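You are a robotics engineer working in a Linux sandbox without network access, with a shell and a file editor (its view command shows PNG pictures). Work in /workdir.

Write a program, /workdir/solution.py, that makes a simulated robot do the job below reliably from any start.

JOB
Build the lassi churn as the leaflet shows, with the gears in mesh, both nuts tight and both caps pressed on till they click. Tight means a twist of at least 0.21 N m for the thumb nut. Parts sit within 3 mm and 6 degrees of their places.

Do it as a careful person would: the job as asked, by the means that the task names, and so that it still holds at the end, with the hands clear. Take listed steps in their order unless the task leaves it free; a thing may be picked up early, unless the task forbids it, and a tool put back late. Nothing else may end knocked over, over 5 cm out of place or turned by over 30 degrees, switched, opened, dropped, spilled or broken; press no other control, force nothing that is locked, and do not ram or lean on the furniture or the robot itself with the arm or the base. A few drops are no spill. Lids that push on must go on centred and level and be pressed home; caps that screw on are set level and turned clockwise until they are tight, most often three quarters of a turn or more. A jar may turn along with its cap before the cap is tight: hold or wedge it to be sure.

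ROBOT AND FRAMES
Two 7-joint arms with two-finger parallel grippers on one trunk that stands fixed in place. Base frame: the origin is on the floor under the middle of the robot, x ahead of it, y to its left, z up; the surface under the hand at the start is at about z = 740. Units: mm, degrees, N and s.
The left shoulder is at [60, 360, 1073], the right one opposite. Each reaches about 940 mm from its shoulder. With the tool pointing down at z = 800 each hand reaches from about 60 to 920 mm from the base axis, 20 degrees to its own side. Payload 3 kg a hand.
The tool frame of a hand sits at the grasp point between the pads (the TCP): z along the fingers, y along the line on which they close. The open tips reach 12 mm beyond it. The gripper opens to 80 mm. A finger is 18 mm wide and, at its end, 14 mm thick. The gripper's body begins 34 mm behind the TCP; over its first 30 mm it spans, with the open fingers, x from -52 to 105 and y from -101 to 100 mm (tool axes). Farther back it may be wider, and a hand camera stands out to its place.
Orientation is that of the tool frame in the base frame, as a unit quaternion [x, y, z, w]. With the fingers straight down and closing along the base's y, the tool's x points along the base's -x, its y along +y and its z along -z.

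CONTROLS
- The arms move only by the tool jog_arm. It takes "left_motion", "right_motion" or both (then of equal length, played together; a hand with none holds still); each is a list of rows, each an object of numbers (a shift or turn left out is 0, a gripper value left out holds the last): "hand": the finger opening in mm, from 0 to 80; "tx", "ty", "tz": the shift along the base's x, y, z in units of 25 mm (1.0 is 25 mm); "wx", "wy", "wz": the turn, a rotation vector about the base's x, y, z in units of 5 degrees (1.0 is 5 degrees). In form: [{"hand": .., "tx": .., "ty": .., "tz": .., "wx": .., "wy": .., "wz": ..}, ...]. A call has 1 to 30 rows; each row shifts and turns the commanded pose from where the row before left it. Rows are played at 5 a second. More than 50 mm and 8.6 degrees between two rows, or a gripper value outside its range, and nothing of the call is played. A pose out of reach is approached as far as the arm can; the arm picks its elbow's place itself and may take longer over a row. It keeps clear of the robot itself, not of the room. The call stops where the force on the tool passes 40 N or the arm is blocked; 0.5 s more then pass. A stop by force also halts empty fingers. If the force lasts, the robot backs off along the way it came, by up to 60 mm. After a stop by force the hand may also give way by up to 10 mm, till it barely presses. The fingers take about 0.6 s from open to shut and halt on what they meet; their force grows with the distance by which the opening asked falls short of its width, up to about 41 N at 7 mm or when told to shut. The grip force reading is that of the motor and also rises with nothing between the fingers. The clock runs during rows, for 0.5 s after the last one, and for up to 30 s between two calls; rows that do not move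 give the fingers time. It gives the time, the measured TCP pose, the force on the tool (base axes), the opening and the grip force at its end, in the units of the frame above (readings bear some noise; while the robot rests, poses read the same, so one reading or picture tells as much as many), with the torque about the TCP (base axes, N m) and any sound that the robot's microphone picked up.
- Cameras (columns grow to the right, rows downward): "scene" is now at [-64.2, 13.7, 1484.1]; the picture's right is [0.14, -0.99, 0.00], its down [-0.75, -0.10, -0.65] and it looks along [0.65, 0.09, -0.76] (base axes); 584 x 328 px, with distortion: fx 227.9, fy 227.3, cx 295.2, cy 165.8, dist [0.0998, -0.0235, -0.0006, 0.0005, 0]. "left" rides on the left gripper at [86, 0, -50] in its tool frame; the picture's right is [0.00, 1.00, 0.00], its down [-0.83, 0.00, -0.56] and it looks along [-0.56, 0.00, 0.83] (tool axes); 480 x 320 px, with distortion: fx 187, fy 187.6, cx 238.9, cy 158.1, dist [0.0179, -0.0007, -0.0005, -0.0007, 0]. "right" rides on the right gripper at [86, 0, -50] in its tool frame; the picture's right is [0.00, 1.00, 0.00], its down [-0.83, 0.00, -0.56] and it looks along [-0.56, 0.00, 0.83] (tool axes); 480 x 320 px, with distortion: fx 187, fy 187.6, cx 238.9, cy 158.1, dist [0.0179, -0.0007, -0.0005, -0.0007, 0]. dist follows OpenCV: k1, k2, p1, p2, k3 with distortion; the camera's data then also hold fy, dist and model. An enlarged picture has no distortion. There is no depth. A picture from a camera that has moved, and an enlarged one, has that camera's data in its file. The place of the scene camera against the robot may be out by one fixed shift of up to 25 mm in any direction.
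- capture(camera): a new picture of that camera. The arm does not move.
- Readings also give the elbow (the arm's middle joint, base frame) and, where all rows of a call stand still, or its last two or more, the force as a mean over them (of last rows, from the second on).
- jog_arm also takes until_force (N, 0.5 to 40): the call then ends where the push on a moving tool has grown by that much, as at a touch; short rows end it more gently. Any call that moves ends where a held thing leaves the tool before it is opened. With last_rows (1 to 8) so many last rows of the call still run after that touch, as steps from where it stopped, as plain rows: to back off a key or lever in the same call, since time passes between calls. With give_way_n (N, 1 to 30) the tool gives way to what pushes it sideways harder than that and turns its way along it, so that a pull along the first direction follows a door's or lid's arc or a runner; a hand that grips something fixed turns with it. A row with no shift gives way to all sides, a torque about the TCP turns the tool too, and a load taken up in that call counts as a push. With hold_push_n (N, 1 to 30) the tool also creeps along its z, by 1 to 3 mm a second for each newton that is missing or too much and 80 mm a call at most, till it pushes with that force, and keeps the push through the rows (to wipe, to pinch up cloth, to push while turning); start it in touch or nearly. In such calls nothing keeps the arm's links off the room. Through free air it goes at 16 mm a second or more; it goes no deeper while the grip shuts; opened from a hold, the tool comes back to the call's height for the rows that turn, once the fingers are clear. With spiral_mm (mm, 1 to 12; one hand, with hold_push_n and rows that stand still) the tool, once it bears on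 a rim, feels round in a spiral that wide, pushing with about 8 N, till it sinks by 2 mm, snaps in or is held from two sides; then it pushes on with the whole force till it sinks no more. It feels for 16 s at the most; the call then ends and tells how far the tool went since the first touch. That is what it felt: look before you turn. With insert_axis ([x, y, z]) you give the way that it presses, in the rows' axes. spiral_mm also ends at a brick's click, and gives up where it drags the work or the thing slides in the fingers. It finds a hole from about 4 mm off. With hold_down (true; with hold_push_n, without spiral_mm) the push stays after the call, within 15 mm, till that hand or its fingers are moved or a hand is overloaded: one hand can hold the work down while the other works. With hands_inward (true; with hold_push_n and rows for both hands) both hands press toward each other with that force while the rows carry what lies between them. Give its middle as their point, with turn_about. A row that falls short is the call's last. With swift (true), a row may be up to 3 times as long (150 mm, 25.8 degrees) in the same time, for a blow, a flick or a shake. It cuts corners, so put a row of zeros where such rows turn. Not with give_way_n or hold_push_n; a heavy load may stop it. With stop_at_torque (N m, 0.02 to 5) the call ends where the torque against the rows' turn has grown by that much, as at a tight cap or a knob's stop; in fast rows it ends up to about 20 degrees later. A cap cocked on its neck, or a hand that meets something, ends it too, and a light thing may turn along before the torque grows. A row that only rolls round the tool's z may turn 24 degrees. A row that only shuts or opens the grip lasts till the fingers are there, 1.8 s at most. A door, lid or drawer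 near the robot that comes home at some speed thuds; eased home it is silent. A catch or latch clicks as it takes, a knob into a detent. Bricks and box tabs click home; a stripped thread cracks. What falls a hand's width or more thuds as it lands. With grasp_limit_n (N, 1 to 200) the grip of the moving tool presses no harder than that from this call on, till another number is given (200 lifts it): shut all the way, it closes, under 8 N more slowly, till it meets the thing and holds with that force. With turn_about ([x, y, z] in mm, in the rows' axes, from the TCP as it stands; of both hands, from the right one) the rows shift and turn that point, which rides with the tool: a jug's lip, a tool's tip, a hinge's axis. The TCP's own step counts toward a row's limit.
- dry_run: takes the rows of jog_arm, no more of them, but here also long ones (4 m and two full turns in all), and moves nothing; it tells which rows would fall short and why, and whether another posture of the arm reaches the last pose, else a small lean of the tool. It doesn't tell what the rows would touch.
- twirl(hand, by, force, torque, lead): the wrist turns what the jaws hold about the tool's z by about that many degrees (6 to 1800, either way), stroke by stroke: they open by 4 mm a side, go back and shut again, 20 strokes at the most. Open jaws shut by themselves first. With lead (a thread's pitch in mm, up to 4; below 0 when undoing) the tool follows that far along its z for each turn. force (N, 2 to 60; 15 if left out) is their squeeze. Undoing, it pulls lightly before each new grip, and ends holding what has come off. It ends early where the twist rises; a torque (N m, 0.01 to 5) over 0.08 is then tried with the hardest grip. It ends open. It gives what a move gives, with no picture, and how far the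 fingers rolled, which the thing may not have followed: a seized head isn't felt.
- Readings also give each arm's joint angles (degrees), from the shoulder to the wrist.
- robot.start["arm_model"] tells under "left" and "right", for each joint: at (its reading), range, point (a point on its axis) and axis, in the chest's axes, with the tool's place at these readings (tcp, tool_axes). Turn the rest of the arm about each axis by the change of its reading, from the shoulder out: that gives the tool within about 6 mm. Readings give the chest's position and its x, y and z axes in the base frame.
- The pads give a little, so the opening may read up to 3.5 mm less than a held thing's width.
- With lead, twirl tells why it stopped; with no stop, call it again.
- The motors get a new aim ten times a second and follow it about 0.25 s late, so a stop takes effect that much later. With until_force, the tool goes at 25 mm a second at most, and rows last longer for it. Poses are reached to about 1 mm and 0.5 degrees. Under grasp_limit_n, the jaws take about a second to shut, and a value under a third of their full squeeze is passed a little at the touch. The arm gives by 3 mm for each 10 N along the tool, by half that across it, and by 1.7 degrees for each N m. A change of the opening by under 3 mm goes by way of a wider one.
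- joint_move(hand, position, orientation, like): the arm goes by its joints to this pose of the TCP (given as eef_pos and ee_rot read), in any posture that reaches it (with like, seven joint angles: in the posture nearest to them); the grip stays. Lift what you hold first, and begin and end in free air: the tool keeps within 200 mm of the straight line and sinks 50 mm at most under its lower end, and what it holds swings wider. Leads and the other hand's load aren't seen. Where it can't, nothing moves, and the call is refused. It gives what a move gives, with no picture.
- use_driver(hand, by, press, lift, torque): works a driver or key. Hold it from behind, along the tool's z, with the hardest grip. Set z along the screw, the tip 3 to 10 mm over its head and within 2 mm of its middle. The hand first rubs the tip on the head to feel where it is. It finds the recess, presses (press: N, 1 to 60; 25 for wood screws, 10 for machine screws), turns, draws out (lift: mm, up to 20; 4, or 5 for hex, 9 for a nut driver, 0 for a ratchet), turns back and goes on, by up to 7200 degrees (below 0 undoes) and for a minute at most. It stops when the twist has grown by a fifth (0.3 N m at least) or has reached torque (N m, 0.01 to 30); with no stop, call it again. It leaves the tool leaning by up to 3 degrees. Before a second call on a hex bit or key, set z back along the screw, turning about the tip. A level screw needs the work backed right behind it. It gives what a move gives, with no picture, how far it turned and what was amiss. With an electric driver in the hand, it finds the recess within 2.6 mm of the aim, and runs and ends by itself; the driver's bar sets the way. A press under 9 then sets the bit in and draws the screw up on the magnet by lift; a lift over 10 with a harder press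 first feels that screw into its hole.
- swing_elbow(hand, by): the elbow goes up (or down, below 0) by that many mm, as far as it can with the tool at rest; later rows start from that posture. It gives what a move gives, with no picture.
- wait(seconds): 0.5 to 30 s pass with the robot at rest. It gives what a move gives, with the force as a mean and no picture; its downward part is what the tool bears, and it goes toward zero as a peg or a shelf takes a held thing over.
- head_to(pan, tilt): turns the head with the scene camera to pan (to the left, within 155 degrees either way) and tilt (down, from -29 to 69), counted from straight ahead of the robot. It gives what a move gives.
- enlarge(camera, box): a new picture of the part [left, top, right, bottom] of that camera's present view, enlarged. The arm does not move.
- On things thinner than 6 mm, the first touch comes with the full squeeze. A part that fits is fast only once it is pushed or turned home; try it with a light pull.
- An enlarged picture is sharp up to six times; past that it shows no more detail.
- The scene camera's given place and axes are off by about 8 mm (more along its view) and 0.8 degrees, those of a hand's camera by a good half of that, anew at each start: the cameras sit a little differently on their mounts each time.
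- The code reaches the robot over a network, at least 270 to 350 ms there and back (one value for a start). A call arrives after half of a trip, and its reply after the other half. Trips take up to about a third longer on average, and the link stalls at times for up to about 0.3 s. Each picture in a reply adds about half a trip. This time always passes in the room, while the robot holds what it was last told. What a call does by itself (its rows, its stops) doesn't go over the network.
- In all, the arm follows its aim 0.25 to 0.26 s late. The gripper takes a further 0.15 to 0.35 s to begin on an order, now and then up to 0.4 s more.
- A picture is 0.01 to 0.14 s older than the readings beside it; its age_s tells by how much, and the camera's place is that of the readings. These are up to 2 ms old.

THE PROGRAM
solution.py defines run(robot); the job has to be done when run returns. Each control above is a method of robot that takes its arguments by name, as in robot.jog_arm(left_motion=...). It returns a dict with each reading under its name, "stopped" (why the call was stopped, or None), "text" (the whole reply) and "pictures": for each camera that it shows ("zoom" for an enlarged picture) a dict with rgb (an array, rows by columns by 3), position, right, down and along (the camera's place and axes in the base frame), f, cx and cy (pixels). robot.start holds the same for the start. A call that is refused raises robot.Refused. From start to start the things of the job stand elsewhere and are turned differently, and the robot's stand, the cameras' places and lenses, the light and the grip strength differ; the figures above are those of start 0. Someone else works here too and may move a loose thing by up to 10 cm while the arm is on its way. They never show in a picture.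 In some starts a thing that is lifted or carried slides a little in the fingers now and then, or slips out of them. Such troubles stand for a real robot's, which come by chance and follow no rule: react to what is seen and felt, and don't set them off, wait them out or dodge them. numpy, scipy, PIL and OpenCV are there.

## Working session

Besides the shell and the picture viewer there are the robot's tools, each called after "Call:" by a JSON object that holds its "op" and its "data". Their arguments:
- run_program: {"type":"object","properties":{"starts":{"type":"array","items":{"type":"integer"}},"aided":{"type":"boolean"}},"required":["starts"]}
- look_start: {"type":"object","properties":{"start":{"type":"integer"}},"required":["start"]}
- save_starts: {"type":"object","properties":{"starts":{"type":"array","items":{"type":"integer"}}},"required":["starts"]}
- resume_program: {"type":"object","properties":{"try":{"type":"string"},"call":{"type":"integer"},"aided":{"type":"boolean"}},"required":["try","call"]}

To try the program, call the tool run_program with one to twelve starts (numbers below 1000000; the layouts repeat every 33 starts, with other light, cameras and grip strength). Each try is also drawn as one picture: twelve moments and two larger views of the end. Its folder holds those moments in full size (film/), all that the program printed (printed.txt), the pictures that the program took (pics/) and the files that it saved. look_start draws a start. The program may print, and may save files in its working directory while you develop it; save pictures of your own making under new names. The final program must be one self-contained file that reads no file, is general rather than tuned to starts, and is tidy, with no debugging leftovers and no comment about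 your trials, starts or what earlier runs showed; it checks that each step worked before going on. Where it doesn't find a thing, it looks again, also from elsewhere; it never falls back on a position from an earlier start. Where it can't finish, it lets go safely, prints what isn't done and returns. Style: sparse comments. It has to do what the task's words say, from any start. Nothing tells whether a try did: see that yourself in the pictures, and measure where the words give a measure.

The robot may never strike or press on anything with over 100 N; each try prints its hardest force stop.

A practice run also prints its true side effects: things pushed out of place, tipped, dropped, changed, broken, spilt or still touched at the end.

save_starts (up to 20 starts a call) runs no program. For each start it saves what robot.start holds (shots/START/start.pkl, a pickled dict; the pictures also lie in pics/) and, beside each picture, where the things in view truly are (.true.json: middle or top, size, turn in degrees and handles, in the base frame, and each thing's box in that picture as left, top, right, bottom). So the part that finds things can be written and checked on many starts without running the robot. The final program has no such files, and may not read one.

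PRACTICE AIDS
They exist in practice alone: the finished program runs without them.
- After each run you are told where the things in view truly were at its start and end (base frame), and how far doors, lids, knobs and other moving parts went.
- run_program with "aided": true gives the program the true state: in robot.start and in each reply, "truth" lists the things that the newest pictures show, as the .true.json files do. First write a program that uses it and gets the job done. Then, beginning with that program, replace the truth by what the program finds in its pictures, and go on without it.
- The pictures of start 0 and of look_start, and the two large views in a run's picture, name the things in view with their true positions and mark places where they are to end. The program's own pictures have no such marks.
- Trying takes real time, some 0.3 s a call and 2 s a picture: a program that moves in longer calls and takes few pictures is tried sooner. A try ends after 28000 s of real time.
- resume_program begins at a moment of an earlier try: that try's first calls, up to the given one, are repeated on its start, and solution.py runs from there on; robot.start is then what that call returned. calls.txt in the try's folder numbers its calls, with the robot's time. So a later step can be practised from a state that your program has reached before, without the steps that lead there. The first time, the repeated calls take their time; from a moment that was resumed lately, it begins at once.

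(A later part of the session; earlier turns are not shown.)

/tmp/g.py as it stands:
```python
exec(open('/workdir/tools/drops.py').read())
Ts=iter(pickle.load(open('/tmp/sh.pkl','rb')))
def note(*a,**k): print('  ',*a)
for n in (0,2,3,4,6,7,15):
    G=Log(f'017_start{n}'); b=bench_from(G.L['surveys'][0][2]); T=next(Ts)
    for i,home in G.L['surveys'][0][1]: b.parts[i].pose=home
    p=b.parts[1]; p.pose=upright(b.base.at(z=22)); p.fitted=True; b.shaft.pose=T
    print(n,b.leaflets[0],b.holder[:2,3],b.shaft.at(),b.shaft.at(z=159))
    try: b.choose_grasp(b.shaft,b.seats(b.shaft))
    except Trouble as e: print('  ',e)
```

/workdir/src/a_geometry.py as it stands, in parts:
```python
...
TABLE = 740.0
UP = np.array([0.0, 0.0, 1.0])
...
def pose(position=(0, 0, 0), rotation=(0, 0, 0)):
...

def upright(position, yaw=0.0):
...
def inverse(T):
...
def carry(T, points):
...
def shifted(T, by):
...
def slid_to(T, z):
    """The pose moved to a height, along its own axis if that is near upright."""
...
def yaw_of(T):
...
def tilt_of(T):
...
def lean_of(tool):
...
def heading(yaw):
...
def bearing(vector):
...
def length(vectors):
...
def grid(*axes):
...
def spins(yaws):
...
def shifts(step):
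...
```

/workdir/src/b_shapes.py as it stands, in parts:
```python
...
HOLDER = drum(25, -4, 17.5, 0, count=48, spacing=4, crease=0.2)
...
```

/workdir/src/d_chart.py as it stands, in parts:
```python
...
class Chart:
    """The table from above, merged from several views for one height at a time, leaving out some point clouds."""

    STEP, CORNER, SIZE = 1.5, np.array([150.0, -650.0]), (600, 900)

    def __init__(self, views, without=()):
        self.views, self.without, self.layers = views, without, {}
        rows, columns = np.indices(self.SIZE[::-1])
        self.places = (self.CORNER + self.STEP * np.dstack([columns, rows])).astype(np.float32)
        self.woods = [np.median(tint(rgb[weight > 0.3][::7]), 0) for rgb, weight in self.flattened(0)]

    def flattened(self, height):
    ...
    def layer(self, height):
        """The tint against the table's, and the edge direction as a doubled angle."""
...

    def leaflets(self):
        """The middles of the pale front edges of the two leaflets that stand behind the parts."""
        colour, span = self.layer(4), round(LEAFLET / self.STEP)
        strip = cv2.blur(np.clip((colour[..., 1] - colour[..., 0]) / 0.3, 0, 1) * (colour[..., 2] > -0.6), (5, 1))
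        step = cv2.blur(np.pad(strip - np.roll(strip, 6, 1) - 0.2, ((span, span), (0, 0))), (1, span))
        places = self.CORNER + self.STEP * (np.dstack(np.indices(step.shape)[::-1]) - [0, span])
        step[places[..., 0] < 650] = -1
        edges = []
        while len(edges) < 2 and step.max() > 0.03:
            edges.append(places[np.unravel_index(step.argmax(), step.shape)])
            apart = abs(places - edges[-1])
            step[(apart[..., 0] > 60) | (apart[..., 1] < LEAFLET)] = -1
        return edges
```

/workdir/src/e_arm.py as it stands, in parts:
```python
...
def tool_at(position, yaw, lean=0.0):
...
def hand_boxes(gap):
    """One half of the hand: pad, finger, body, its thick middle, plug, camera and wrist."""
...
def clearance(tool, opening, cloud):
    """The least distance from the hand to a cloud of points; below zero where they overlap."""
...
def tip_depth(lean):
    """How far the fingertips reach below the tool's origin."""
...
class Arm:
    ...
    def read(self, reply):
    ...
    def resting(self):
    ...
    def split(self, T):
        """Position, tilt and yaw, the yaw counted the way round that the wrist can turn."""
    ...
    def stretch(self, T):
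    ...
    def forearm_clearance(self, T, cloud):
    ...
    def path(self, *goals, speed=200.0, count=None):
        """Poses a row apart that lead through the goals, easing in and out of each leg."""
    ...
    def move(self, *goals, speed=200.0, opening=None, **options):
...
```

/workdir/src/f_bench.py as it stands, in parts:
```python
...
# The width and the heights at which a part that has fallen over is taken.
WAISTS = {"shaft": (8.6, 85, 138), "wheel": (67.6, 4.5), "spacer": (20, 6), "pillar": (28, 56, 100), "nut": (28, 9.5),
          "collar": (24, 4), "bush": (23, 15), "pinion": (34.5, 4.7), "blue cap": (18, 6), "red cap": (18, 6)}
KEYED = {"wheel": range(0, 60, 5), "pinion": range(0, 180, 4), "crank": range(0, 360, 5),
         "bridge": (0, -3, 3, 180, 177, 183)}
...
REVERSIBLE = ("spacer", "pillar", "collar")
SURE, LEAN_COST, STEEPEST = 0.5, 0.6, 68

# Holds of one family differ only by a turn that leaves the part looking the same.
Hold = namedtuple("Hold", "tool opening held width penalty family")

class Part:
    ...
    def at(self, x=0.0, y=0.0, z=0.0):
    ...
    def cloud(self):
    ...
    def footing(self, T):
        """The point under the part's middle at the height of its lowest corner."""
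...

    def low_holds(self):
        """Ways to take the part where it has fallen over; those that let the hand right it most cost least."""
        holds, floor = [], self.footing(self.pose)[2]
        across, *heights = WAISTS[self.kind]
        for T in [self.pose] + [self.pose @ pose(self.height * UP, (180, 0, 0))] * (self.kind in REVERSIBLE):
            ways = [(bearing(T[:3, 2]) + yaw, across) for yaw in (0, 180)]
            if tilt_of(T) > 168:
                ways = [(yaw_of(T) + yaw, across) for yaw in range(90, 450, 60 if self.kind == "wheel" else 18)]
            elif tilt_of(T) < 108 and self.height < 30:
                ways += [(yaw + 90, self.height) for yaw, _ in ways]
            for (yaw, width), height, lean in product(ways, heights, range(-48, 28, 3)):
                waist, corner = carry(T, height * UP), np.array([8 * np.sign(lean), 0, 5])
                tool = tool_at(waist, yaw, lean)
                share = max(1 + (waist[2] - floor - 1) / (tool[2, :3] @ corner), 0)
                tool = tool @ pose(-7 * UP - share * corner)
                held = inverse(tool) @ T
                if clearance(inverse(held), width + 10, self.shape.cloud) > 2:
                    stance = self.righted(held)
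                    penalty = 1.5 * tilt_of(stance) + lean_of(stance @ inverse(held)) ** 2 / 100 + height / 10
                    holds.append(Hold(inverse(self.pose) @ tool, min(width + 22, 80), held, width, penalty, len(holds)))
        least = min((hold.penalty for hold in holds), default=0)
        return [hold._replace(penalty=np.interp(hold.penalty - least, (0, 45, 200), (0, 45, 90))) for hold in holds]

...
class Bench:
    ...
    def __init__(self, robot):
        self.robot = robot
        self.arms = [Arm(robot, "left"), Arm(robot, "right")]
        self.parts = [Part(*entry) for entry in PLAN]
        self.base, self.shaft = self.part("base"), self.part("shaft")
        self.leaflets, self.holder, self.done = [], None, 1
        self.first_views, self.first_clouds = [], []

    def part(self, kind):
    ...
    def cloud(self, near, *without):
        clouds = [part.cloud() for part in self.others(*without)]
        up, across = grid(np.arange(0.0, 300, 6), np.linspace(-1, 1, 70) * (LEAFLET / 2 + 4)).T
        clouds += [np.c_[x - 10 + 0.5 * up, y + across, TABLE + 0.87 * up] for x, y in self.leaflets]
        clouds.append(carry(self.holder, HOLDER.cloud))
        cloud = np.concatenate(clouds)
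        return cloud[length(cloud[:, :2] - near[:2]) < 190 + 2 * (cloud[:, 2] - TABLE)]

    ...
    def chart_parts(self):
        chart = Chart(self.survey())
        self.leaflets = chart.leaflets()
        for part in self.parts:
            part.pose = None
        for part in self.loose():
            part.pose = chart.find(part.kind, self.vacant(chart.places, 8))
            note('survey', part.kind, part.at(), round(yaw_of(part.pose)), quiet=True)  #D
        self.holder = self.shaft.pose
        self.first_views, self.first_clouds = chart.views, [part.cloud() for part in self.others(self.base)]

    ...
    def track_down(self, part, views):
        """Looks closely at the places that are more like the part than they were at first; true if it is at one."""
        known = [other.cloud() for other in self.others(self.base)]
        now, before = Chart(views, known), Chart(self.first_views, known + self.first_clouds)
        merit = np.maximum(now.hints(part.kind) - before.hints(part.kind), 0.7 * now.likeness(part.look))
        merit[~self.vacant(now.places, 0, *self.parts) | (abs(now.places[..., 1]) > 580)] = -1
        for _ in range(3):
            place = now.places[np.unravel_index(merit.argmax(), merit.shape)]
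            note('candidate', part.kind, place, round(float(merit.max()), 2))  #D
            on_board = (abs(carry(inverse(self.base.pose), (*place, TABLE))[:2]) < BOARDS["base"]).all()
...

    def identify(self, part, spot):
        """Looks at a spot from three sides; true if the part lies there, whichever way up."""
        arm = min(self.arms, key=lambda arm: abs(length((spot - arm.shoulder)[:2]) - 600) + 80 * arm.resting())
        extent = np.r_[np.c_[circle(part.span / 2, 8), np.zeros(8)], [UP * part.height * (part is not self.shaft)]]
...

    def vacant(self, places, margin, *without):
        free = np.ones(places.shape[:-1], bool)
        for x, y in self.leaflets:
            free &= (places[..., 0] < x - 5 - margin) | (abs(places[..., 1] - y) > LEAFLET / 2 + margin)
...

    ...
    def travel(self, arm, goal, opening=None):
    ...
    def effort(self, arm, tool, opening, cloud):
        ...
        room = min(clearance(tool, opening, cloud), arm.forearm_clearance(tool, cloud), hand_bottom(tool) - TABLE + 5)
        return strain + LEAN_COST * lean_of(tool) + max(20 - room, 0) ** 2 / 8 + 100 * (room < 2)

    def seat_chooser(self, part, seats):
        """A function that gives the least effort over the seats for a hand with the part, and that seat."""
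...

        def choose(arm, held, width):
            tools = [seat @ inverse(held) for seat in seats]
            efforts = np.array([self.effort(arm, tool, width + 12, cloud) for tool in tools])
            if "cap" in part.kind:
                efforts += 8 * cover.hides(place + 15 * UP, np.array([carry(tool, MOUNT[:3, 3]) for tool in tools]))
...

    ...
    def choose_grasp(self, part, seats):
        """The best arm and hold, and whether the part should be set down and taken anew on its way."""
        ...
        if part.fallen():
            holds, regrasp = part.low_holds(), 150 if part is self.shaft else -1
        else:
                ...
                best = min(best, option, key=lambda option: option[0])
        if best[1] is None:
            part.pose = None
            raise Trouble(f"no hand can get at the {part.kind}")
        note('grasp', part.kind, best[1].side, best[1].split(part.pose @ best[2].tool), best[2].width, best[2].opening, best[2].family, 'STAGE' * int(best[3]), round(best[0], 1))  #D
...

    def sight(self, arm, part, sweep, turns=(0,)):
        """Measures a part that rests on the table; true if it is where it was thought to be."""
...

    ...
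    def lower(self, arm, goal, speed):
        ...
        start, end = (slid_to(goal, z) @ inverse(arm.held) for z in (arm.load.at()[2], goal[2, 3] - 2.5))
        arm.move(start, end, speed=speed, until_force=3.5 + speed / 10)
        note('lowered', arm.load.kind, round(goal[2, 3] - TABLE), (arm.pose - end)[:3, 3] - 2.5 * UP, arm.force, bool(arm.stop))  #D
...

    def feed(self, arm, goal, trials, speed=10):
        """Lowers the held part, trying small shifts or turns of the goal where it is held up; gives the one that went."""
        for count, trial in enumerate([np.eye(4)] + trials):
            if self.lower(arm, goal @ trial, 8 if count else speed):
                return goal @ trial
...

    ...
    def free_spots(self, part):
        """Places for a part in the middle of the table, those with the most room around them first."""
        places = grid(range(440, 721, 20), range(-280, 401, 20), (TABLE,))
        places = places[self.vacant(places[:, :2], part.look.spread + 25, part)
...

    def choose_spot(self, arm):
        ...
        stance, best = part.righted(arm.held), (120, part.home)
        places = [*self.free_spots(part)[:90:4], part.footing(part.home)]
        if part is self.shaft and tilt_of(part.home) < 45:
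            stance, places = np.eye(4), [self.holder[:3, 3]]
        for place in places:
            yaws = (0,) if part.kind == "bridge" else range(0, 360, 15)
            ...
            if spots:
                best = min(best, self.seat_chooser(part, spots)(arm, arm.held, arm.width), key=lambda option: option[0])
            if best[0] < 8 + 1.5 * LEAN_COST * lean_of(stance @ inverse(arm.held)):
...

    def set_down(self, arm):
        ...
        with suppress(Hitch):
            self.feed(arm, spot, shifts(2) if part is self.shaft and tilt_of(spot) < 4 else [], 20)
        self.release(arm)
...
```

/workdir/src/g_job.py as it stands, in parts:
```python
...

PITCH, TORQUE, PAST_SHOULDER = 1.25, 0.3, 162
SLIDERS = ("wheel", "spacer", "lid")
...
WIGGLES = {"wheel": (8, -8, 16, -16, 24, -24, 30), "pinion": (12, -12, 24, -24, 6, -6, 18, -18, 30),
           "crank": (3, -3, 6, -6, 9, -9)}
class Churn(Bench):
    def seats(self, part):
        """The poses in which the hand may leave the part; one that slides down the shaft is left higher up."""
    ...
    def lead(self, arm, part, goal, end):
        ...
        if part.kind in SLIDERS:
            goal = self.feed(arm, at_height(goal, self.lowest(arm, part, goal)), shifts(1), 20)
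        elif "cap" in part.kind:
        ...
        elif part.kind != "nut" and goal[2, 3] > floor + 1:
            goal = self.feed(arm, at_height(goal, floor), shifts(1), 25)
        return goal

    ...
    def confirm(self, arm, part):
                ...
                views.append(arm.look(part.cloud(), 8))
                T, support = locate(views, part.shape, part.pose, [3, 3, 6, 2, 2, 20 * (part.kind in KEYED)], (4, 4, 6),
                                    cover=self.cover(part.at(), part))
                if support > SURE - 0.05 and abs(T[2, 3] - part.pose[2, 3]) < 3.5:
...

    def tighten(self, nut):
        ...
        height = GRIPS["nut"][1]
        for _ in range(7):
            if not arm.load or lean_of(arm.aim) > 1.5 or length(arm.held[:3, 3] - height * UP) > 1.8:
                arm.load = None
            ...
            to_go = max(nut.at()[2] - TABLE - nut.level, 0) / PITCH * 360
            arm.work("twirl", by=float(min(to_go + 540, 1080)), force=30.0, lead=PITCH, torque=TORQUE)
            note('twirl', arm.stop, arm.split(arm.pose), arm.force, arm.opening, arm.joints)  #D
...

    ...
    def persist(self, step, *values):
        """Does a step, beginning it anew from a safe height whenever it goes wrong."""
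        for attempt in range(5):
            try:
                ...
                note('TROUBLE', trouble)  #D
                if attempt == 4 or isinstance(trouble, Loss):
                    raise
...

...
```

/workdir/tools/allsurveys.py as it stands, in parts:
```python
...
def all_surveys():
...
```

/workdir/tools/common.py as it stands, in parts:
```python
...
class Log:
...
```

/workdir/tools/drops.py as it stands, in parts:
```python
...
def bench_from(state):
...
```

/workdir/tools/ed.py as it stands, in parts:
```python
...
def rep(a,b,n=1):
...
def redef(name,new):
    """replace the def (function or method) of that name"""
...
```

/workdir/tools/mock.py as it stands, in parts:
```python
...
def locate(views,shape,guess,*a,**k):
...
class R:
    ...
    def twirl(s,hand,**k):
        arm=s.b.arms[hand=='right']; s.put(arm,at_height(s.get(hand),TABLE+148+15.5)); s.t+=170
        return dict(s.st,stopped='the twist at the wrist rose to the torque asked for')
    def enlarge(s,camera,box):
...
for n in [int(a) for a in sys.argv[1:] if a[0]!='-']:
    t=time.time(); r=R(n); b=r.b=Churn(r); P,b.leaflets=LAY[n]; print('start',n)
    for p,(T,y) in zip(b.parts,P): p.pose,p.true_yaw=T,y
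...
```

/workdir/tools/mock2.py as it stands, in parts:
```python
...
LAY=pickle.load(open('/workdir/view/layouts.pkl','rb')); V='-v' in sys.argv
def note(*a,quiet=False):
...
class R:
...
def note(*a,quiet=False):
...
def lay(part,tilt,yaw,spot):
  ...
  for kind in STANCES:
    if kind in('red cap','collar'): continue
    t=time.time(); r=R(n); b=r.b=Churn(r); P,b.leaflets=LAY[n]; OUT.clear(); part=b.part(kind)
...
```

```bash
cd /workdir; for s in 12 10 8; do echo == $s; grep " X \|TROUBLE\|Error\|heard" runs/021_start$s/notes.txt | sed 's/^\[[0-9]* //; s/ the torque asked for/HIT/' | cut -c1-120; done
```

```text
== 12
108s]    reply jog_arm {'heard': 'thud'}
108s] TROUBLE the pillar slipped out of the fingers
393s] X run  1080.0 7 -107.0 159.0 4.2
456s] X run  930.0 6 43.0 159.0 0.8
511s] X seat lip, at about 0.40 N m 286.0 7 -121.0 158.0 0.4
525s] X 0.1 oHIT 1.0 2 -122.0 159.0 0.4
541s] X 0.14  30.0 2 -122.0 159.0 0.6
548s] X 0.18  30.0 1 -122.0 159.0 0.3
562s] X 0.22  30.0 1 -123.0 159.0 0.1
569s] X 0.26  30.0 1 -123.0 159.0 0.3
584s] X 0.3  30.0 1 -123.0 159.0 0.4
597s] X roll 6 0.36 False 60 0.09 -128.0 159.0 0.1
607s] X roll 12 0.36 False 72 0.13 -129.0 158.0 0.2
617s] X roll 23 0.36 False 93 0.11 -129.0 157.0 0.7
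627s] X roll 23 0.45 False 92 -0.01 -131.0 157.0 0.2
724s] X run  1050.0 7 86.0 157.0 4.3
788s] X run  900.0 6 -91.0 157.0 1.2
838s] X seat  400.0 6 34.0 156.0 0.4
860s] X 0.1 oHIT 18.0 2 34.0 156.0 0.3
868s] X 0.14  30.0 1 34.0 156.0 0.6
882s] X roll 3 0.3 False 45 0.25 33.0 156.0 0.1
893s] X roll 3 0.3 False 44 0.19 33.0 156.0 0.4
901s] X roll 12 0.3 False 60 0.08 33.0 155.0 0.3
910s] X roll 12 0.3 False 60 0.07 32.0 155.0 0.5
920s] X roll 23 0.3 False 92 0.07 30.0 154.0 0.4
930s] X roll 23 0.3 False 92 0.16 30.0 153.0 0.2
940s] X roll 23 0.4 False 92 0.14 30.0 150.0 0.4
== 10
288s] X run  1080.0 7 73.0 -93.0 4.1
353s] X run  900.0 6 -109.0 -92.0 1.0
405s] X seat  400.0 7 57.0 -93.0 0.2
421s] X 0.1  30.0 1 56.0 -93.0 0.2
437s] X 0.14  30.0 2 56.0 -93.0 0.1
452s] X 0.18  30.0 1 56.0 -93.0 0.4
460s] X 0.22  30.0 1 56.0 -93.0 0.3
475s] X 0.26  30.0 1 56.0 -93.0 0.1
482s] X 0.3  30.0 1 56.0 -93.0 0.1
496s] X roll 6 0.36 True 30 0.07 51.0 -93.0 0.1
505s] X roll 12 0.36 False 72 0.07 49.0 -94.0 0.1
514s] X roll 23 0.36 False 92 -0.01 48.0 -95.0 -0.0
524s] X roll 23 0.45 False 92 -0.11 45.0 -96.0 0.2
673s] X run  1050.0 7 34.0 -96.0 4.5
736s] X run  890.0 6 -134.0 -97.0 1.3
782s] X seat lip, at about 0.41 N m 249.0 5 -22.0 -97.0 0.8
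797s] X 0.1 oHIT 0.0 2 -22.0 -97.0 0.7
811s] X 0.14 oHIT 2.0 2 -22.0 -97.0 0.3
820s] X roll 3 0.3 True 11 0.0 -22.0 -97.0 0.6
828s] X roll 3 0.3 True 10 -0.15 -23.0 -97.0 1.0
834s] X roll 12 0.3 True 16 0.18 -23.0 -98.0 0.8
842s] X roll 12 0.3 True 16 0.01 -23.0 -98.0 0.6
849s] X roll 23 0.3 True 20 0.15 -23.0 -98.0 0.7
855s] X roll 23 0.3 True 22 -0.03 -24.0 -98.0 0.8
863s] X roll 23 0.4 False 92 0.09 -26.0 -99.0 0.7
== 8
279s] X run  1050.0 7 -63.0 -89.0 4.8
344s] X run  900.0 6 117.0 -89.0 1.7
397s] X seat lip, at about 0.64 N m 261.0 6 -113.0 -89.0 0.7
413s] X 0.1 oHIT 2.0 2 -113.0 -89.0 0.9
428s] X 0.14 oHIT 1.0 2 -113.0 -89.0 0.8
437s] X 0.18  30.0 1 -113.0 -89.0 0.6
445s] X 0.22  30.0 1 -113.0 -89.0 0.6
454s] X 0.26  30.0 1 -114.0 -89.0 0.7
469s] X 0.3  30.0 1 -114.0 -89.0 0.6
480s] X roll 6 0.36 True 2 0.17 -118.0 -89.0 0.7
486s] X roll 12 0.36 True 3 0.09 -118.0 -90.0 0.6
491s] X roll 23 0.36 True 5 0.27 -121.0 -89.0 0.7
497s] X roll 23 0.45 True 8 0.06 -120.0 -90.0 0.8
604s] X run  1060.0 7 -148.0 -90.0 4.6
669s] X run  900.0 6 28.0 -90.0 1.6
735s] X seat lip, at about 0.47 N m 315.0 8 169.0 -89.0 0.7
744s] X 0.1  30.0 1 169.0 -89.0 0.7
752s] X 0.14  30.0 1 169.0 -89.0 0.7
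759s] X roll 3 0.3 True 2 -0.13 169.0 -89.0 0.8
765s] X roll 3 0.3 True 2 -0.09 169.0 -89.0 0.8
771s] X roll 12 0.3 True 1 0.04 170.0 -89.0 0.7
776s] X roll 12 0.3 True 3 0.1 169.0 -89.0 0.7
782s] X roll 23 0.3 True 1 0.1 169.0 -89.0 0.6
788s] X roll 23 0.3 True 3 0.36 169.0 -89.0 0.7
794s] X roll 23 0.4 True 5 0.16 168.0 -89.0 0.6
```

```bash
cd /workdir && python3 - <<'E'
import pickle,glob,collections
c=collections.Counter()
for d in sorted(glob.glob('runs/01[0-9]_*')+glob.glob('runs/021*')):
    try: L=pickle.load(open(d+'/log.pkl','rb'))
    except Exception: continue
    for cc,name,kw,r in L.get('replies',[]):
        if name=='twirl' and r['stopped']: c[(r['stopped'],kw.get('force'),'torque' in kw)]+=1
for k,v in c.items(): print(v,k)
E
grep -h "sight_nut\|reply twirl" runs/019_start8/notes.txt runs/019_start16/notes.txt runs/019_start11/notes.txt runs/019_start10/notes.txt | grep sight_nut | awk '{print $1,$(NF-1)}' | tr '\n' ' '; echo; grep -h "find_churn" runs/019_start{8,16,11,10}/notes.txt | awk '{print $1,$(NF-1)}' | tr '\n' ' '; echo; grep -h "inspect nut" runs/019_start8/notes.txt runs/021_start8/notes.txt runs/019_start12/notes.txt runs/021_start12/notes.txt| awk '{print $1,$(NF-1)}' | tr '\n' ' '
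```

```text
9 ('the twist at the wrist rose to the torque asked for', None, True)
14 ('the twist at the wrist rose to the torque asked for', 30.0, True)
1 ('it turns too hard, or the strokes slip, at about 0.41 N m', 8.0, False)
6 ('the twist at the wrist rose to the torque asked for', 8.0, True)
1 ('it turns too hard, or the strokes slip, at about 0.40 N m', 8.0, False)
1 ('it turns too hard, or the strokes slip, at about 0.64 N m', 8.0, False)
1 ('it turns too hard, or the strokes slip, at about 0.47 N m', 8.0, False)
[255 -112.0, [259 68.0, [262 -142.0, [289 123.0, [293 -61.0, [296 84.0, [321 88.0, [325 -92.0, [328 27.0, [348 -135.0, [352 24.0, [355 172.0, [379 102.0, [383 -78.0, [386 84.0, [406 148.0, [410 -23.0, [413 89.0, [236 -53.0, [240 126.0, [245 -76.0, [248 -76.0, [286 -147.0, [290 40.0, [293 -169.0, 
[265 -89.0, [299 -88.0, [331 -90.0, [358 -89.0, [389 70.0, [416 69.0, [253 -95.0, [296 -95.0, 
[245 -163.0, [249 -120.0, [251 -120.0, [272 64.0, [276 106.0, [278 107.0, [283 107.0, [110 -164.0, [114 179.0, [116 179.0, [168 64.0, [172 106.0, [174 106.0, [179 106.0, [225 21.0, [229 61.0, [231 61.0, [281 -139.0, [285 -168.0, [287 -168.0, [292 -171.0, [303 -171.0, [314 -171.0, [322 -171.0, [324 -171.0, [158 21.0, [162 49.0, [164 49.0, [218 -139.0, [222 -150.0, [224 -150.0, 
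```

```bash
cd /workdir && cp -r src bak/src_2345 && python3 - <<'E'
import sys; sys.path.insert(0,'tools')
from ed import *
rep('''np.array([150.0, -650.0]), (600, 900)''','''np.array([150.0, -650.0]), (600, 940)''')
rep('''    def leaflets(self):''','''    def brink(self):
        """The y of the table's left edge."""
        profile = np.median(self.layer(0)[:, 130:430, 2], 1)
        ys = self.places[3:-3, 0, 1]
        return float(ys[np.argmax((profile[:-6] - profile[6:]) * (ys > 250))])

    def leaflets(self):''')
E
cat > /tmp/c.py <<'E'
exec(open('/workdir/tools/allsurveys.py').read())
B={}
for n,vs in sorted(all_surveys(),key=lambda e:e[0]):
    c=Chart(vs); l=max(c.leaflets(),key=lambda l:l[1]); B[n]=c.brink(),l; print(n,B[n][0],B[n][0]-l[1],end=' | ')
pickle.dump(B,open('view/brinks.pkl','wb')); print()
pts=np.concatenate([grid(*[np.linspace(a,b,6) for a,b in zip(*bx)]) for bx in hand_boxes(20)[2:6]]); pts=np.r_[pts,pts*[1,-1,1]]
low={}
for d in sorted(glob.glob('runs/01[5-9]_*')):
    n=int(d.split('start')[1])
    try: L=pickle.load(open(d+'/log.pkl','rb'))
    except Exception: continue
    for c,name,kw,r in L['replies']:
        if 'left_eef_pos' in r:
            P=carry(pose(r['left_eef_pos'],Rotation.from_quat(r['left_ee_rot']).as_matrix()),pts)-[B[n][1][0],B[n][0],740]
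            for p in P[(P[:,1]>0)&(P[:,2]<200)]:
                k=int(p[0]//60),int(p[1]//15); low[k]=min(low.get(k,999),p[2])
for x in range(1,-11,-1): print(f'{x*60:5d}',*[f'{low.get((x,y),0):4.0f}' for y in range(7)])
E
python3 /tmp/c.py
```

```text
0 515.5 442.5 | 1 515.5 441.0 | 2 520.0 445.5 | 3 472.0 450.0 | 4 568.0 442.5 | 5 571.0 459.0 | 6 566.5 433.5 | 7 617.5 439.5 | 8 416.5 444.0 | 9 473.5 444.0 | 10 472.0 447.0 | 11 415.0 445.5 | 12 518.5 445.5 | 13 616.0 439.5 | 14 616.0 439.5 | 15 616.0 441.0 | 16 472.0 468.0 | 18 472.0 448.5 | 42 470.5 442.5 | 
   60    0    0    0    0    0    0    0
    0   48   48   48   84    0    0    0
  -60   48   41   38   37   37    0    0
 -120   32   32   32   32   84   73    0
 -180    7    6    6   69   79    0    0
 -240   16   26   35   68   79   79    0
 -300   47   47   57    0    0    0    0
 -360   56   57   59    0    0    0    0
 -420   56   56    0    0    0    0    0
 -480   56    0    0    0    0    0    0
 -540   68    0    0    0    0    0    0
 -600   68   68    0    0    0    0    0
```

```bash
cd /workdir && python3 - <<'E'
import sys; sys.path.insert(0,'tools')
from ed import *
rep("self.leaflets, self.holder, self.done = [], None, 1","self.leaflets, self.brink, self.holder, self.done = [], None, None, 1")
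rep('''        clouds.append(carry(self.holder, HOLDER.cloud))
''','''        clouds += [carry(self.holder, HOLDER.cloud), BESIDE_TABLE + (0, self.brink, TABLE)]
''')
rep('''SURE, LEAN_COST, STEEPEST = 0.5, 0.6, 68
''','''SURE, LEAN_COST, STEEPEST = 0.5, 0.6, 68
# Room that is left to the furniture past the table's left edge.
BESIDE_TABLE = np.r_[grid(range(200, 900, 9), (42,), range(0, 110, 9)), grid(range(200, 900, 9), range(42, 150, 12), (110,))]
''')
rep("self.leaflets = chart.leaflets()","self.leaflets, self.brink = chart.leaflets(), chart.brink()")
rep("        free = np.ones(places.shape[:-1], bool)\n","        free = places[..., 1] < self.brink - margin\n")
rep('''        merit[~self.vacant(now.places, 0, *self.parts) | (abs(now.places[..., 1]) > 580)] = -1
        for _ in range(3):
''','''        merit[~self.vacant(now.places, 0, *self.parts) | (now.places[..., 1] < -580)] = -1
        for _ in range(3):
            if merit.max() < 0.1:
                break
''')
rep("places = grid(range(440, 721, 20), range(-280, 401, 20), (TABLE,))","places = grid(range(440, 721, 20), self.brink - np.arange(120, 821, 20), (TABLE,))")
rep("min(self.arms, key=lambda arm: abs(length((spot - arm.shoulder)[:2]) - 600) + 80 * arm.resting())",
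    "min(self.arms, key=lambda arm: abs(length((spot - arm.shoulder)[:2]) - 560) + 80 * arm.resting())")
rep('''                T, support = locate(views, part.shape, part.pose, [3, 3, 6, 2, 2, 20 * (part.kind in KEYED)], (4, 4, 6),
                                    cover=self.cover(part.at(), part))''','''                play = 12 * (part.kind in WIGGLES)
                T, support = locate(views, part.shape, part.pose, [3, 3, 6, 2, 2, 20 * (part.kind in KEYED)], (4, 4, 6),
                                    spins(range(-play, play + 1, 3)), cover=self.cover(part.at(), part))''')
rep("PITCH, TORQUE, PAST_SHOULDER = 1.25, 0.3, 162","""PITCH, PAST_SHOULDER = 1.25, 162
# A weak grip slips on the nut before the full torque, so later rounds ask for less, though always over 0.21 N m.
TORQUES = (0.3, 0.3, 0.3, 0.3, 0.28, 0.26, 0.25, 0.24, 0.24)""")
rep('''        for _ in range(7):
            if not arm.load or lean_of''','''        for torque in TORQUES:
            if not arm.load or lean_of''')
rep("by=float(min(to_go + 540, 1080)), force=30.0, lead=PITCH, torque=TORQUE)","by=float(min(to_go + 360, 1080)), force=30.0, lead=PITCH, torque=torque)")
rep("until_force=3.5 + speed / 10)","until_force=2.5 + speed / 4)")
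E
sed -i 's/P,b.leaflets=LAY\[n\]/P,b.leaflets=LAY[n]; b.brink=pickle.load(open("\/workdir\/view\/brinks.pkl","rb"))[n][0]/' tools/mock.py tools/mock2.py; cat tools/drops.py; grep -v "^ *at \|vantage" /tmp/m4.txt | head -14 | cut -c1-160
```

```text
exec(open('/workdir/tools/common.py').read())
NAMES.update({'shaft cap':'blue cap','axle cap':'red cap'})
class FakeR:
    class Refused(Exception): pass
    start=pickle.load(open('/workdir/shots/0/start.pkl','rb'))
def bench_from(state):
    s=pickle.loads(state); b=Churn(FakeR()); vars(b).update(s['bench'])
    for p,d in zip(b.parts,s['parts']): vars(p).update({k:d[k] for k in d if k not in('height',)})
    for a,d in zip(b.arms,s['arms']): vars(a).update(d); a.load=None
    return b
def cases(runs=(0,2,3,4,6,7,15)):
    for n in runs:
        G=Log(f'017_start{n}')
        for k,(n0,done,state) in enumerate(G.L.get('surveys',[])):
            b=bench_from(state)
            first=[G.view(i) for i in range(4,16)]
            for v in first: v.camera=v.tool@b.arms[v.e['side']=='right'].mount
            views=[G.view(i) for i in range(n0,n0+12)]
            tr=[]
            for v in views:
                for t in v.e['truth'] or []:
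                    if t['name'] in NAMES and 'centre' in t and not any(u['name']==t['name'] and length(np.subtract(u['centre'],t['centre']))<8 for u in tr): tr.append(t)
            yield n,k,G,b,first,views,done,tr
  grasp shaft left [ 739.  384.  753.    0.    0. -110.] 8.6 30.6 14 STAGE 156.3
  grasp shaft left [ 739.  384.  753.    0.    0. -110.] 8.6 30.6 14 STAGE 153.3
  gripped shaft 8.6 [-0.  0.  0.]
  held shaft [-0. -0.  0.] [0. 0. 0.] 0.9 8.6
  set down shaft [407. 292. 748.] 90 [442. 215. 755.  -2.  -1. -65.] 1.2
  lowered shaft 8 [ 0.  0. -2.] [-0.  0.  0.] False
  grasp shaft left [442. 215. 753.   0.   0. -65.] 8.6 30.6 14 STAGE 150.0
  grasp shaft left [442. 215. 753.   0.   0. -65.] 8.6 30.6 14 STAGE 150.0
  gripped shaft 8.6 [-0.  0.  0.]
  held shaft [0. 0. 0.] [ 0. -0.  0.] 0.9 8.6
  set down shaft [407. 292. 748.] 90 [442. 215. 755.  -2.  -1. -65.] 1.2
  lowered shaft 8 [ 0.  0. -2.] [-0.  0.  0.] False
  grasp shaft left [442. 215. 753.   0.   0. -65.] 8.6 30.6 14 STAGE 150.0
  grasp shaft left [442. 215. 753.   0.   0. -65.] 8.6 30.6 14 STAGE 150.0
```

```bash
cd /workdir && python3 - <<'E'
import sys; sys.path.insert(0,'tools')
from ed import *
redef('lower','''
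    def lower(self, arm, goal):
        """Lowers the held part along its axis to a pose, or until it touches; true if it got there."""
        start, end = (slid_to(goal, z) @ inverse(arm.held) for z in (arm.load.at()[2], goal[2, 3] - 2.5))
        speed = np.clip(7 + (start - end)[2, 3] / 7, 8, 25)
        arm.move(start, end, speed=speed, until_force=float(2.5 + speed / 4))
        note('lowered', arm.load.kind, round(goal[2, 3] - TABLE), (arm.pose - end)[:3, 3] - 2.5 * UP, arm.force, bool(arm.stop))  #D
        return arm.pose[2, 3] < end[2, 3] + 4.5
''')
rep("def feed(self, arm, goal, trials, speed=10):","def feed(self, arm, goal, trials):")
rep("self.lower(arm, goal @ trial, 8 if count else speed)","self.lower(arm, goal @ trial)")
rep("else [], 20)","else [])")
rep("shifts(1), 20)","shifts(1))")
rep("shifts(1), 25)","shifts(1))")
E
sed '/^for n in \[int/,$d' tools/mock2.py > tools/mocklib.py; cat > /tmp/h.py <<'E'
exec(open('/workdir/tools/mocklib.py').read())
for n in (4,6):
    r=R(n); b=r.b=Churn(r); P,b.leaflets=LAY[n]; b.brink=pickle.load(open("/workdir/view/brinks.pkl","rb"))[n][0]
    for p,(T,y) in zip(b.parts,P): p.pose=T
    b.holder=b.shaft.pose; b.parts[1].pose=upright(b.base.at(z=22)); s=b.shaft
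    s.pose=lay(s,90,25,np.array([442,215,0])); print(n,b.base.at(),yaw_of(b.base.pose),s.at(),s.at(z=159))
    ch=b.seat_chooser(s,b.seats(s)); cloud=b.cloud(s.at(z=80),s)
    for h in s.low_holds():
        tool=s.pose@h.tool; l=-np.degrees(np.arcsin(tool[2,0]))
        if round(l) in(-48,-39,-30,18,24,27) and h.tool[2,3]>100: print(round(l),b.arms[0].split(tool),round(h.penalty),'need',round(lean_of(h.tool)),[(round(float(min(b.effort(a,tool,h.opening,cloud),999))),round(float(min(ch(a,h.held,h.width)[0],999)))) for a in b.arms])
E
python3 /tmp/h.py
```

```text
4 [580. 118. 740.] 90.0 [408. 287. 748.] [476. 143. 748.]
-48 [469. 158. 755.  44.  20. -65.] 28 need 42 [(999, 25), (999, 25)]
-39 [468. 159. 755.  35.  16. -65.] 21 need 51 [(493, 31), (999, 31)]
-30 [468. 160. 755.  27.  13. -65.] 14 need 60 [(362, 37), (999, 38)]
18 [466. 164. 755. -16.  -8. -65.] 9 need 108 [(29, 256), (999, 257)]
-39 [ 465.  165.  755.  -35.  -16. -245.] 21 need 129 [(999, 350), (63, 351)]
-30 [ 466.  164.  755.  -27.  -13. -245.] 14 need 120 [(999, 273), (32, 272)]
18 [ 467.  160.  755.   16.    8. -245.] 9 need 72 [(999, 47), (261, 46)]
24 [ 468.  160.  755.   22.   10. -245.] 11 need 66 [(999, 42), (292, 41)]
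27 [ 468.  160.  755.   24.   11. -245.] 13 need 63 [(999, 40), (322, 40)]
6 [531. 142. 740.] 21.0 [408. 287. 748.] [476. 143. 748.]
-48 [469. 158. 755.  44.  20. -65.] 28 need 42 [(999, 25), (999, 25)]
-39 [468. 159. 755.  35.  16. -65.] 21 need 51 [(451, 31), (999, 31)]
-30 [468. 160. 755.  27.  13. -65.] 14 need 60 [(352, 36), (999, 36)]
18 [466. 164. 755. -16.  -8. -65.] 9 need 108 [(280, 257), (999, 257)]
-39 [ 465.  165.  755.  -35.  -16. -245.] 21 need 129 [(999, 353), (216, 356)]
-30 [ 466.  164.  755.  -27.  -13. -245.] 14 need 120 [(999, 272), (223, 278)]
18 [ 467.  160.  755.   16.    8. -245.] 9 need 72 [(999, 43), (683, 50)]
24 [ 468.  160.  755.   22.   10. -245.] 11 need 66 [(999, 40), (617, 45)]
27 [ 468.  160.  755.   24.   11. -245.] 13 need 63 [(999, 38), (534, 42)]
```

```bash
cd /workdir && python3 - <<'E'
import sys; sys.path.insert(0,'tools')
from ed import *
rep('"shaft": (8.6, 85, 138)','"shaft": (8.6, 50, 85, 112, 138)')
rep('''    def low_holds(self):
        """Ways to take the part where it has fallen over; those that let the hand right it most cost least."""
        holds, floor = [], self.footing(self.pose)[2]''','''    def low_holds(self, lying):
        """Ways to take the part when it has fallen over; those that let the hand right it most cost least."""
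        holds, floor = [], self.footing(lying)[2]''')
rep("for T in [self.pose] + [self.pose @ pose(","for T in [lying] + [lying @ pose(")
rep("Hold(inverse(self.pose) @ tool,","Hold(inverse(lying) @ tool,")
rep("part.low_holds(), 150","part.low_holds(part.pose), 150")
rep("lean_of(stance @ inverse(held)) ** 2 / 100 + height / 10","lean_of(stance @ inverse(held)) ** 2 / 100 + abs(height - self.height / 2) / 8")
rep('''        def choose(arm, held, width):
            tools = [seat @ inverse(held) for seat in seats]
            efforts = np.array([self.effort(arm, tool, width + 12, cloud) for tool in tools])
''','''        def choose(arm, held, width, then=None):
            tools = [seat @ inverse(held) for seat in seats]
            efforts = np.array([self.effort(arm, tool, width + 12, cloud) for tool in tools])
            if then:
                efforts += [self.effort(arm, seat @ then.tool, then.opening, cloud) / 2 for seat in seats]
''')
rep('''        places = [*self.free_spots(part)[:90:4], part.footing(part.home)]
        if part is self.shaft and tilt_of(part.home) < 45:
            stance, places = np.eye(4), [self.holder[:3, 3]]
''','''        places, then = [*self.free_spots(part)[:150:6], part.footing(part.home)], None
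        if part is self.shaft and tilt_of(part.home) < 45:
            stance, places = np.eye(4), [self.holder[:3, 3]]
        elif part.height > 100 and tilt_of(stance) > 45:
            then = min(part.low_holds(stance), key=lambda hold: hold.penalty + 99 * (lean_of(hold.tool) > STEEPEST))
''')
rep("best = min(best, self.seat_chooser(part, spots)(arm, arm.held, arm.width), key=lambda option: option[0])",
"best = min(best, self.seat_chooser(part, spots)(arm, arm.held, arm.width, then), key=lambda option: option[0])")
E
sed -i 's/    s=pickle.loads(state); b=Churn(FakeR()); vars(b).update(s\[.bench.\])/&; b.brink=b.brink or max(l[1] for l in b.leaflets)+444/' tools/drops.py
sed -i "s/    if kind in('red cap','collar'): continue/    if kind in('red cap','collar') or '-l' in sys.argv and kind not in('shaft','pillar'): continue/" tools/mock2.py
export OMP_NUM_THREADS=1; (python3 tools/mock2.py 0 1 2 3 4 5 -l > /tmp/o1 2>&1 &  python3 tools/mock2.py 6 7 8 9 10 11 -l > /tmp/o2 2>&1; wait); cat /tmp/o1 /tmp/o2 | cut -c1-170; python3 /tmp/g.py | cut -c1-150
```

```text
0 shaft 92 [806. 333.] FAILED no hand can get at the shaft cpu 0 
0 pillar 90 [ 718. -348.] g27(40) s0(39) g-0(0) cpu 2 
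1 shaft 92 [817. 220.] FAILED no hand can get at the shaft cpu 0 
1 pillar 90 [ 750. -329.] g24(48) s0(42) g-0(3) cpu 2 fold:-10
2 shaft 92 [765. 219.] g9(188) s90(14) g15(101) cpu 14 
2 pillar 90 [ 602. -215.] g-39(35) s0(31) g-0(0) cpu 2 
3 shaft 92 [756. 122.] FAILED no hand can get at the shaft cpu 0 
3 pillar 90 [ 727. -106.] g27(45) s0(39) g-0(0) cpu 2 fold:-9
4 shaft 92 [741. 389.] g0(153) s90(8) g-15(95) cpu 15 
4 pillar 90 [ 458. -182.] g-45(36) s0(28) g-0(0) cpu 1 
5 shaft 92 [813. 264.] g-18(216) s90(22) g-15(100) cpu 26 hand:3
5 pillar 90 [ 661. -212.] g-30(52) s0(36) g-0(2) cpu 2 
6 shaft 92 [725. 394.] g-0(153) s90(14) g-27(108) cpu 21 
6 pillar 90 [ 499. -245.] g-45(34) s0(28) g-0(0) cpu 2 
7 shaft 92 [750. 397.] g15(96) cpu 7 
7 pillar 90 [576.   6.] g-36(42) s0(32) g-0(0) cpu 2 
8 shaft 92 [757. 120.] g3(198) s90(11) g-15(102) cpu 23 hand:3
8 pillar 90 [ 675. -359.] g27(34) s0(38) g-0(0) cpu 2 
9 shaft 92 [728. 277.] g-3(170) s90(8) g-15(95) cpu 17 
9 pillar 90 [ 604. -183.] g27(57) s0(38) g-0(0) cpu 2 
10 shaft 92 [721. 215.] g15(97) cpu 8 
10 pillar 90 [ 777. -290.] g24(68) s0(40) g-0(0) cpu 2 fold:-5
11 shaft 92 [676. 232.] g0(151) s90(8) g-15(95) cpu 14 
11 pillar 90 [ 562. -283.] g-42(38) s0(29) g-0(0) cpu 2 
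0 [ 832.5 -614. ] [787.5 266.5] [781.59 287.17 774.67] [807.59 133.72 742.14]
   no hand can get at the shaft
2 [837.   74.5] [709.16 234.17] [721.86 259.44 773.08] [782.88 116.17 740.96]
   no hand can get at the shaft
3 [841.5  22. ] [766.5 223. ] [760.17 227.63 773.93] [776.4   72.64 742.34]
   no hand can get at the shaft
4 [835.5 125.5] [750.  305.5] [675.62 386.36 746.96] [816.3  312.39 742.59]
   grasp shaft left [719.86 363.1  752.59   0.     0.   -27.74] 8.6 30.6 14 STAGE 156.9
6 [ 834. -563.] [657.  362.5] [656.59 376.59 773.57] [706.9  229.04 742.29]
   grasp shaft left [682.9  299.42 763.61 -14.2   -4.84 -71.17] 8.6 30.6 47 STAGE 169.3
7 [835.5 178. ] [784.26 372.  ] [732.18 392.37 747.76] [774.36 239.09 744.96]
   no hand can get at the shaft
15 [837. 175.] [728.02 462.26] [703.52 473.31 776.19] [823.45 374.82 741.58]
   grasp shaft left [767.64 420.66 764.69   0.     0.   -39.39] 8.6 30.6 42 STAGE 154.6
```

```bash
cd /workdir && python3 - <<'E'
import sys; sys.path.insert(0,'tools')
from ed import *
rep('''        if best[1] is None:
            part.pose = None
''','''        if best[1] is None:
            self.rake(part, cloud)
''')
rep('''    def sight(self, arm, part, sweep, turns=(0,)):''','''    def rake(self, part, cloud):
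        """Draws a low part away from the nearest tall thing with the shut fingers, and looks where it ends."""
        own, middle = part.cloud(), part.at(z=part.height / 2)
        tall = cloud[cloud[:, 2] > TABLE + 45] - middle
        options = [(130, None, None, None)]
        if len(tall) and own[:, 2].max() < TABLE + 60:
            toward = bearing(tall[length(tall).argmin()])
            for arm, share, veer, flip, lean in product(self.arms, (0.3, 0.5, 0.7), (0, -35, 35), (0, 180), (-15, 0, 15)):
                way = heading(toward + veer)
                start = tool_at((*part.at(z=share * part.height)[:2], own[:, 2].min() + tip_depth(lean) + 1.5),
                                toward + veer + flip, lean)
                while clearance(start, 0, own) < 3:
                    start = shifted(start, 2 * way)
                effort = max(self.effort(arm, shifted(start, -pull * way), 0, cloud) for pull in (0, 20, 40))
                options.append((effort + abs(veer) / 3 + abs(share - 0.5) * 30, arm, start, way))
        _, arm, start, way = min(options, key=lambda option: option[0])
        note('rake', part.kind, _, arm and arm.split(start), way)  #D
        spot, part.pose = part.footing(part.pose), None
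        if arm:
            self.travel(arm, shifted(start, 45 * UP), 0)
            if arm.move(start, speed=25, until_force=6) or arm.pose[2, 3] < start[2, 3] + 2:
                arm.move(shifted(start, -60 * way), speed=25, until_force=6)
            self.identify(part, spot + 0.8 * (arm.aim - start)[:3, 3] * (1, 1, 0))

    def sight(self, arm, part, sweep, turns=(0,)):''')
rep("for attempt in range(5):","for attempt in range(8):")
rep("if attempt == 4 or isinstance","if attempt == 7 or isinstance")
rep("return strain + LEAN_COST * lean_of(tool) + max(20 - room, 0) ** 2 / 8 + 100 * (room < 2)",
"""lean = lean_of(tool)
        return strain + LEAN_COST * lean + 2 * max(lean - STEEPEST, 0) + max(20 - room, 0) ** 2 / 8 + 100 * (room < 2)""")
E
cat > /tmp/g.py <<'E'
exec(open('/workdir/tools/drops.py').read())
Ts=iter(pickle.load(open('/tmp/sh.pkl','rb')))
class Stop(Exception): pass
def note(*a,**k):
    print('  ',*a)
    if a[0]=='rake': W.append(a[-1]); raise Stop
for n in (0,2,3,4,6,7,15):
    G=Log(f'017_start{n}'); b=bench_from(G.L['surveys'][0][2]); T=next(Ts)
    for i,home in G.L['surveys'][0][1]: b.parts[i].pose=home
    p=b.parts[1]; p.pose=upright(b.base.at(z=22)); p.fitted=True; b.shaft.pose=T
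    if n in(4,6,15): continue
    print(n,b.leaflets[0],b.holder[:2,3],b.shaft.at(),b.shaft.at(z=159),b.part('bridge').at())
    for k in range(2):
        W=[]
        try: b.choose_grasp(b.shaft,b.seats(b.shaft)); break
        except Stop:
            if W[0] is None: break
            b.shaft.pose=shifted(b.shaft.pose,-50*W[0])
E
python3 /tmp/g.py | cut -c1-170
```

```text
0 [ 832.5 -614. ] [787.5 266.5] [781.59 287.17 774.67] [807.59 133.72 742.14] [719.02  80.56 739.92]
   rake shaft 130 None None
2 [837.   74.5] [709.16 234.17] [721.86 259.44 773.08] [782.88 116.17 740.96] [700.5  40.  740. ]
   rake shaft 43.77835705943358 [788.58 159.49 751.99   0.     0.     0.82] [1.   0.01 0.  ]
   grasp shaft left [704.49 182.14 762.91   0.     0.   -66.93] 8.6 30.6 42 STAGE 176.1
3 [841.5  22. ] [766.5 223. ] [760.17 227.63 773.93] [776.4   72.64 742.34] [675.  43. 740.]
   rake shaft 4.932690222560126 [788.29 149.92 753.34   0.     0.    -0.62] [ 1.   -0.01  0.  ]
   grasp shaft left [715.28 179.43 770.99   0.     0.   -84.02] 8.6 30.6 16 STAGE 185.6
7 [835.5 178. ] [784.26 372.  ] [732.18 392.37 747.76] [774.36 239.09 744.96] [733.5 176.5 740. ]
   rake shaft 130 None None
```

```bash
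cd /workdir && python3 - <<'E'
import sys; sys.path.insert(0,'tools')
from ed import *
rep("toward = bearing(tall[length(tall).argmin()])","toward = bearing(length(tall) ** -4 @ tall)")
rep("tall = cloud[cloud[:, 2] > TABLE + 45] - middle","tall = cloud[cloud[:, 2] > TABLE + 55] - middle")
rep("Draws a low part away from the nearest tall thing","Draws a low part away from the tall things near it")
E
python3 /tmp/g.py | cut -c1-170
```

```text
0 [ 832.5 -614. ] [787.5 266.5] [781.59 287.17 774.67] [807.59 133.72 742.14] [719.02  80.56 739.92]
   rake shaft 130 None None
2 [837.   74.5] [709.16 234.17] [721.86 259.44 773.08] [782.88 116.17 740.96] [700.5  40.  740. ]
   rake shaft 56.68969323597615 [788.54 160.54 751.99   0.     0.     3.32] [1.   0.06 0.  ]
   grasp shaft left [704.57 179.95 762.91   0.     0.   -66.93] 8.6 30.6 42 STAGE 179.2
3 [841.5  22. ] [766.5 223. ] [760.17 227.63 773.93] [776.4   72.64 742.34] [675.  43. 740.]
   rake shaft 19.263534199393327 [792.78 141.39 753.34   0.     0.   -19.64] [ 0.94 -0.34  0.  ]
   rake shaft 130 None None
7 [835.5 178. ] [784.26 372.  ] [732.18 392.37 747.76] [774.36 239.09 744.96] [733.5 176.5 740. ]
   rake shaft 130 None None
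```

```bash
cd /workdir && cat >> /tmp/g.py <<'E'
    if n in(0,7):
        p=b.shaft; cloud=b.cloud(p.at(z=80),p); own=p.cloud(); arm=b.arms[0]
        for share in(.3,.5,.7):
          for lean in(0,15,30):
            s=tool_at((*p.at(z=share*159)[:2],own[:,2].min()+tip_depth(lean)+1.5),0,lean)
            while clearance(s,0,own)<3: s=shifted(s,(2,0,0))
            print(share,lean,s[:3,3].round(),round(arm.stretch(s)),[(round(clearance(shifted(s,(-d,0,0)),0,cloud)),round(arm.forearm_clearance(shifted(s,(-d,0,0)),cloud))) for d in(0,20,40)])
E
python3 /tmp/g.py | grep "^0\.[357]" | cut -c1-170
```

```text
0.3 0 [813. 241. 753.] 684 [(-3, 34), (-3, 34), (-6, 34)]
0.3 15 [815. 241. 755.] 642 [(-2, 34), (-4, 34), (-6, 34)]
0.3 30 [843. 241. 756.] 640 [(-4, 30), (-4, 34), (-7, 34)]
0.5 0 [815. 210. 753.] 690 [(-3, 34), (4, 34), (4, 34)]
0.5 15 [831. 210. 755.] 662 [(-6, 34), (6, 34), (4, 34)]
0.5 30 [845. 210. 756.] 646 [(-4, 24), (-7, 34), (2, 34)]
0.7 0 [820. 180. 753.] 702 [(-6, 34), (7, 34), (19, 34)]
0.7 15 [820. 180. 755.] 659 [(0, 34), (17, 34), (10, 34)]
0.7 30 [842. 180. 756.] 650 [(-6, 26), (-7, 34), (2, 34)]
0.3 0 [767. 346. 753.] 629 [(-7, 34), (1, 34), (13, 34)]
0.3 15 [765. 346. 755.] 584 [(-7, 34), (5, 30), (13, 22)]
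0.3 30 [765. 346. 756.] 556 [(-7, 10), (4, 0), (16, -13)]
0.5 0 [775. 316. 753.] 639 [(4, 34), (-4, 34), (-4, 34)]
0.5 15 [773. 316. 755.] 593 [(5, 18), (-5, 10), (-4, 7)]
0.5 30 [771. 316. 756.] 563 [(-6, -11), (-5, -11), (-4, -29)]
0.7 0 [784. 285. 753.] 650 [(15, 34), (-2, 34), (-3, 34)]
0.7 15 [782. 285. 755.] 604 [(3, 7), (-8, -3), (-2, -8)]
0.7 30 [780. 285. 756.] 574 [(-11, -36), (-10, -31), (-3, -31)]
```

```bash
cd /workdir && python3 - <<'E'
import sys; sys.path.insert(0,'tools')
from ed import *
rep("product(self.arms, (0.3, 0.5, 0.7), (0, -35, 35), (0, 180), (-15, 0, 15))","product(self.arms, (0.1, 0.3, 0.5, 0.7, 0.9), range(-40, 41, 20), (0, 180), (-12, 0, 12))")
rep("        return edges\n","        return [(max(x for x, _ in edges), y) for _, y in edges]\n")
rep("np.c_[x - 10 + 0.5 * up,","np.c_[x - 6 + 0.5 * up,")
rep("for pull in (0, 20, 40))","for pull in (0, 25))")
E
sed -i 's/    p=b.parts\[1\]; p.pose/    b.leaflets=[(max(l[0] for l in b.leaflets),l[1]) for l in b.leaflets]\n&/' /tmp/g.py; python3 /tmp/g.py | grep -v "^0\.[357]" | cut -c1-170
```

```text
0 (np.float64(838.5), np.float64(-614.0)) [787.5 266.5] [781.59 287.17 774.67] [807.59 133.72 742.14] [719.02  80.56 739.92]
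   rake shaft 47.101427211428195 [816.59 210.01 754.57  -0.24 -12.    -1.15] [ 1.   -0.02  0.  ]
   rake shaft 130 None None
2 (np.float64(838.5), np.float64(74.5)) [709.16 234.17] [721.86 259.44 773.08] [782.88 116.17 740.96] [700.5  40.  740. ]
   rake shaft 22.531010271787125 [777.17 207.79 751.99   0.     0.   -13.19] [ 0.97 -0.23  0.  ]
   grasp shaft left [692.52 225.46 769.97   2.76   1.18 -66.93] 8.6 30.6 15 STAGE 173.0
3 (np.float64(841.5), np.float64(22.0)) [766.5 223. ] [760.17 227.63 773.93] [776.4   72.64 742.34] [675.  43. 740.]
   grasp shaft left [765.24 179.25 770.98  -2.98  -0.31 -84.02] 8.6 30.6 17 STAGE 192.5
7 (np.float64(837.0), np.float64(178.0)) [784.26 372.  ] [732.18 392.37 747.76] [774.36 239.09 744.96] [733.5 176.5 740. ]
   rake shaft 63.36201787282447 [790.52 276.71 754.62   3.35  11.52 -16.19] [ 0.96 -0.28  0.  ]
   grasp shaft left [697.43 358.11 753.88   0.     0.   -74.61] 8.6 30.6 14 STAGE 156.2
```

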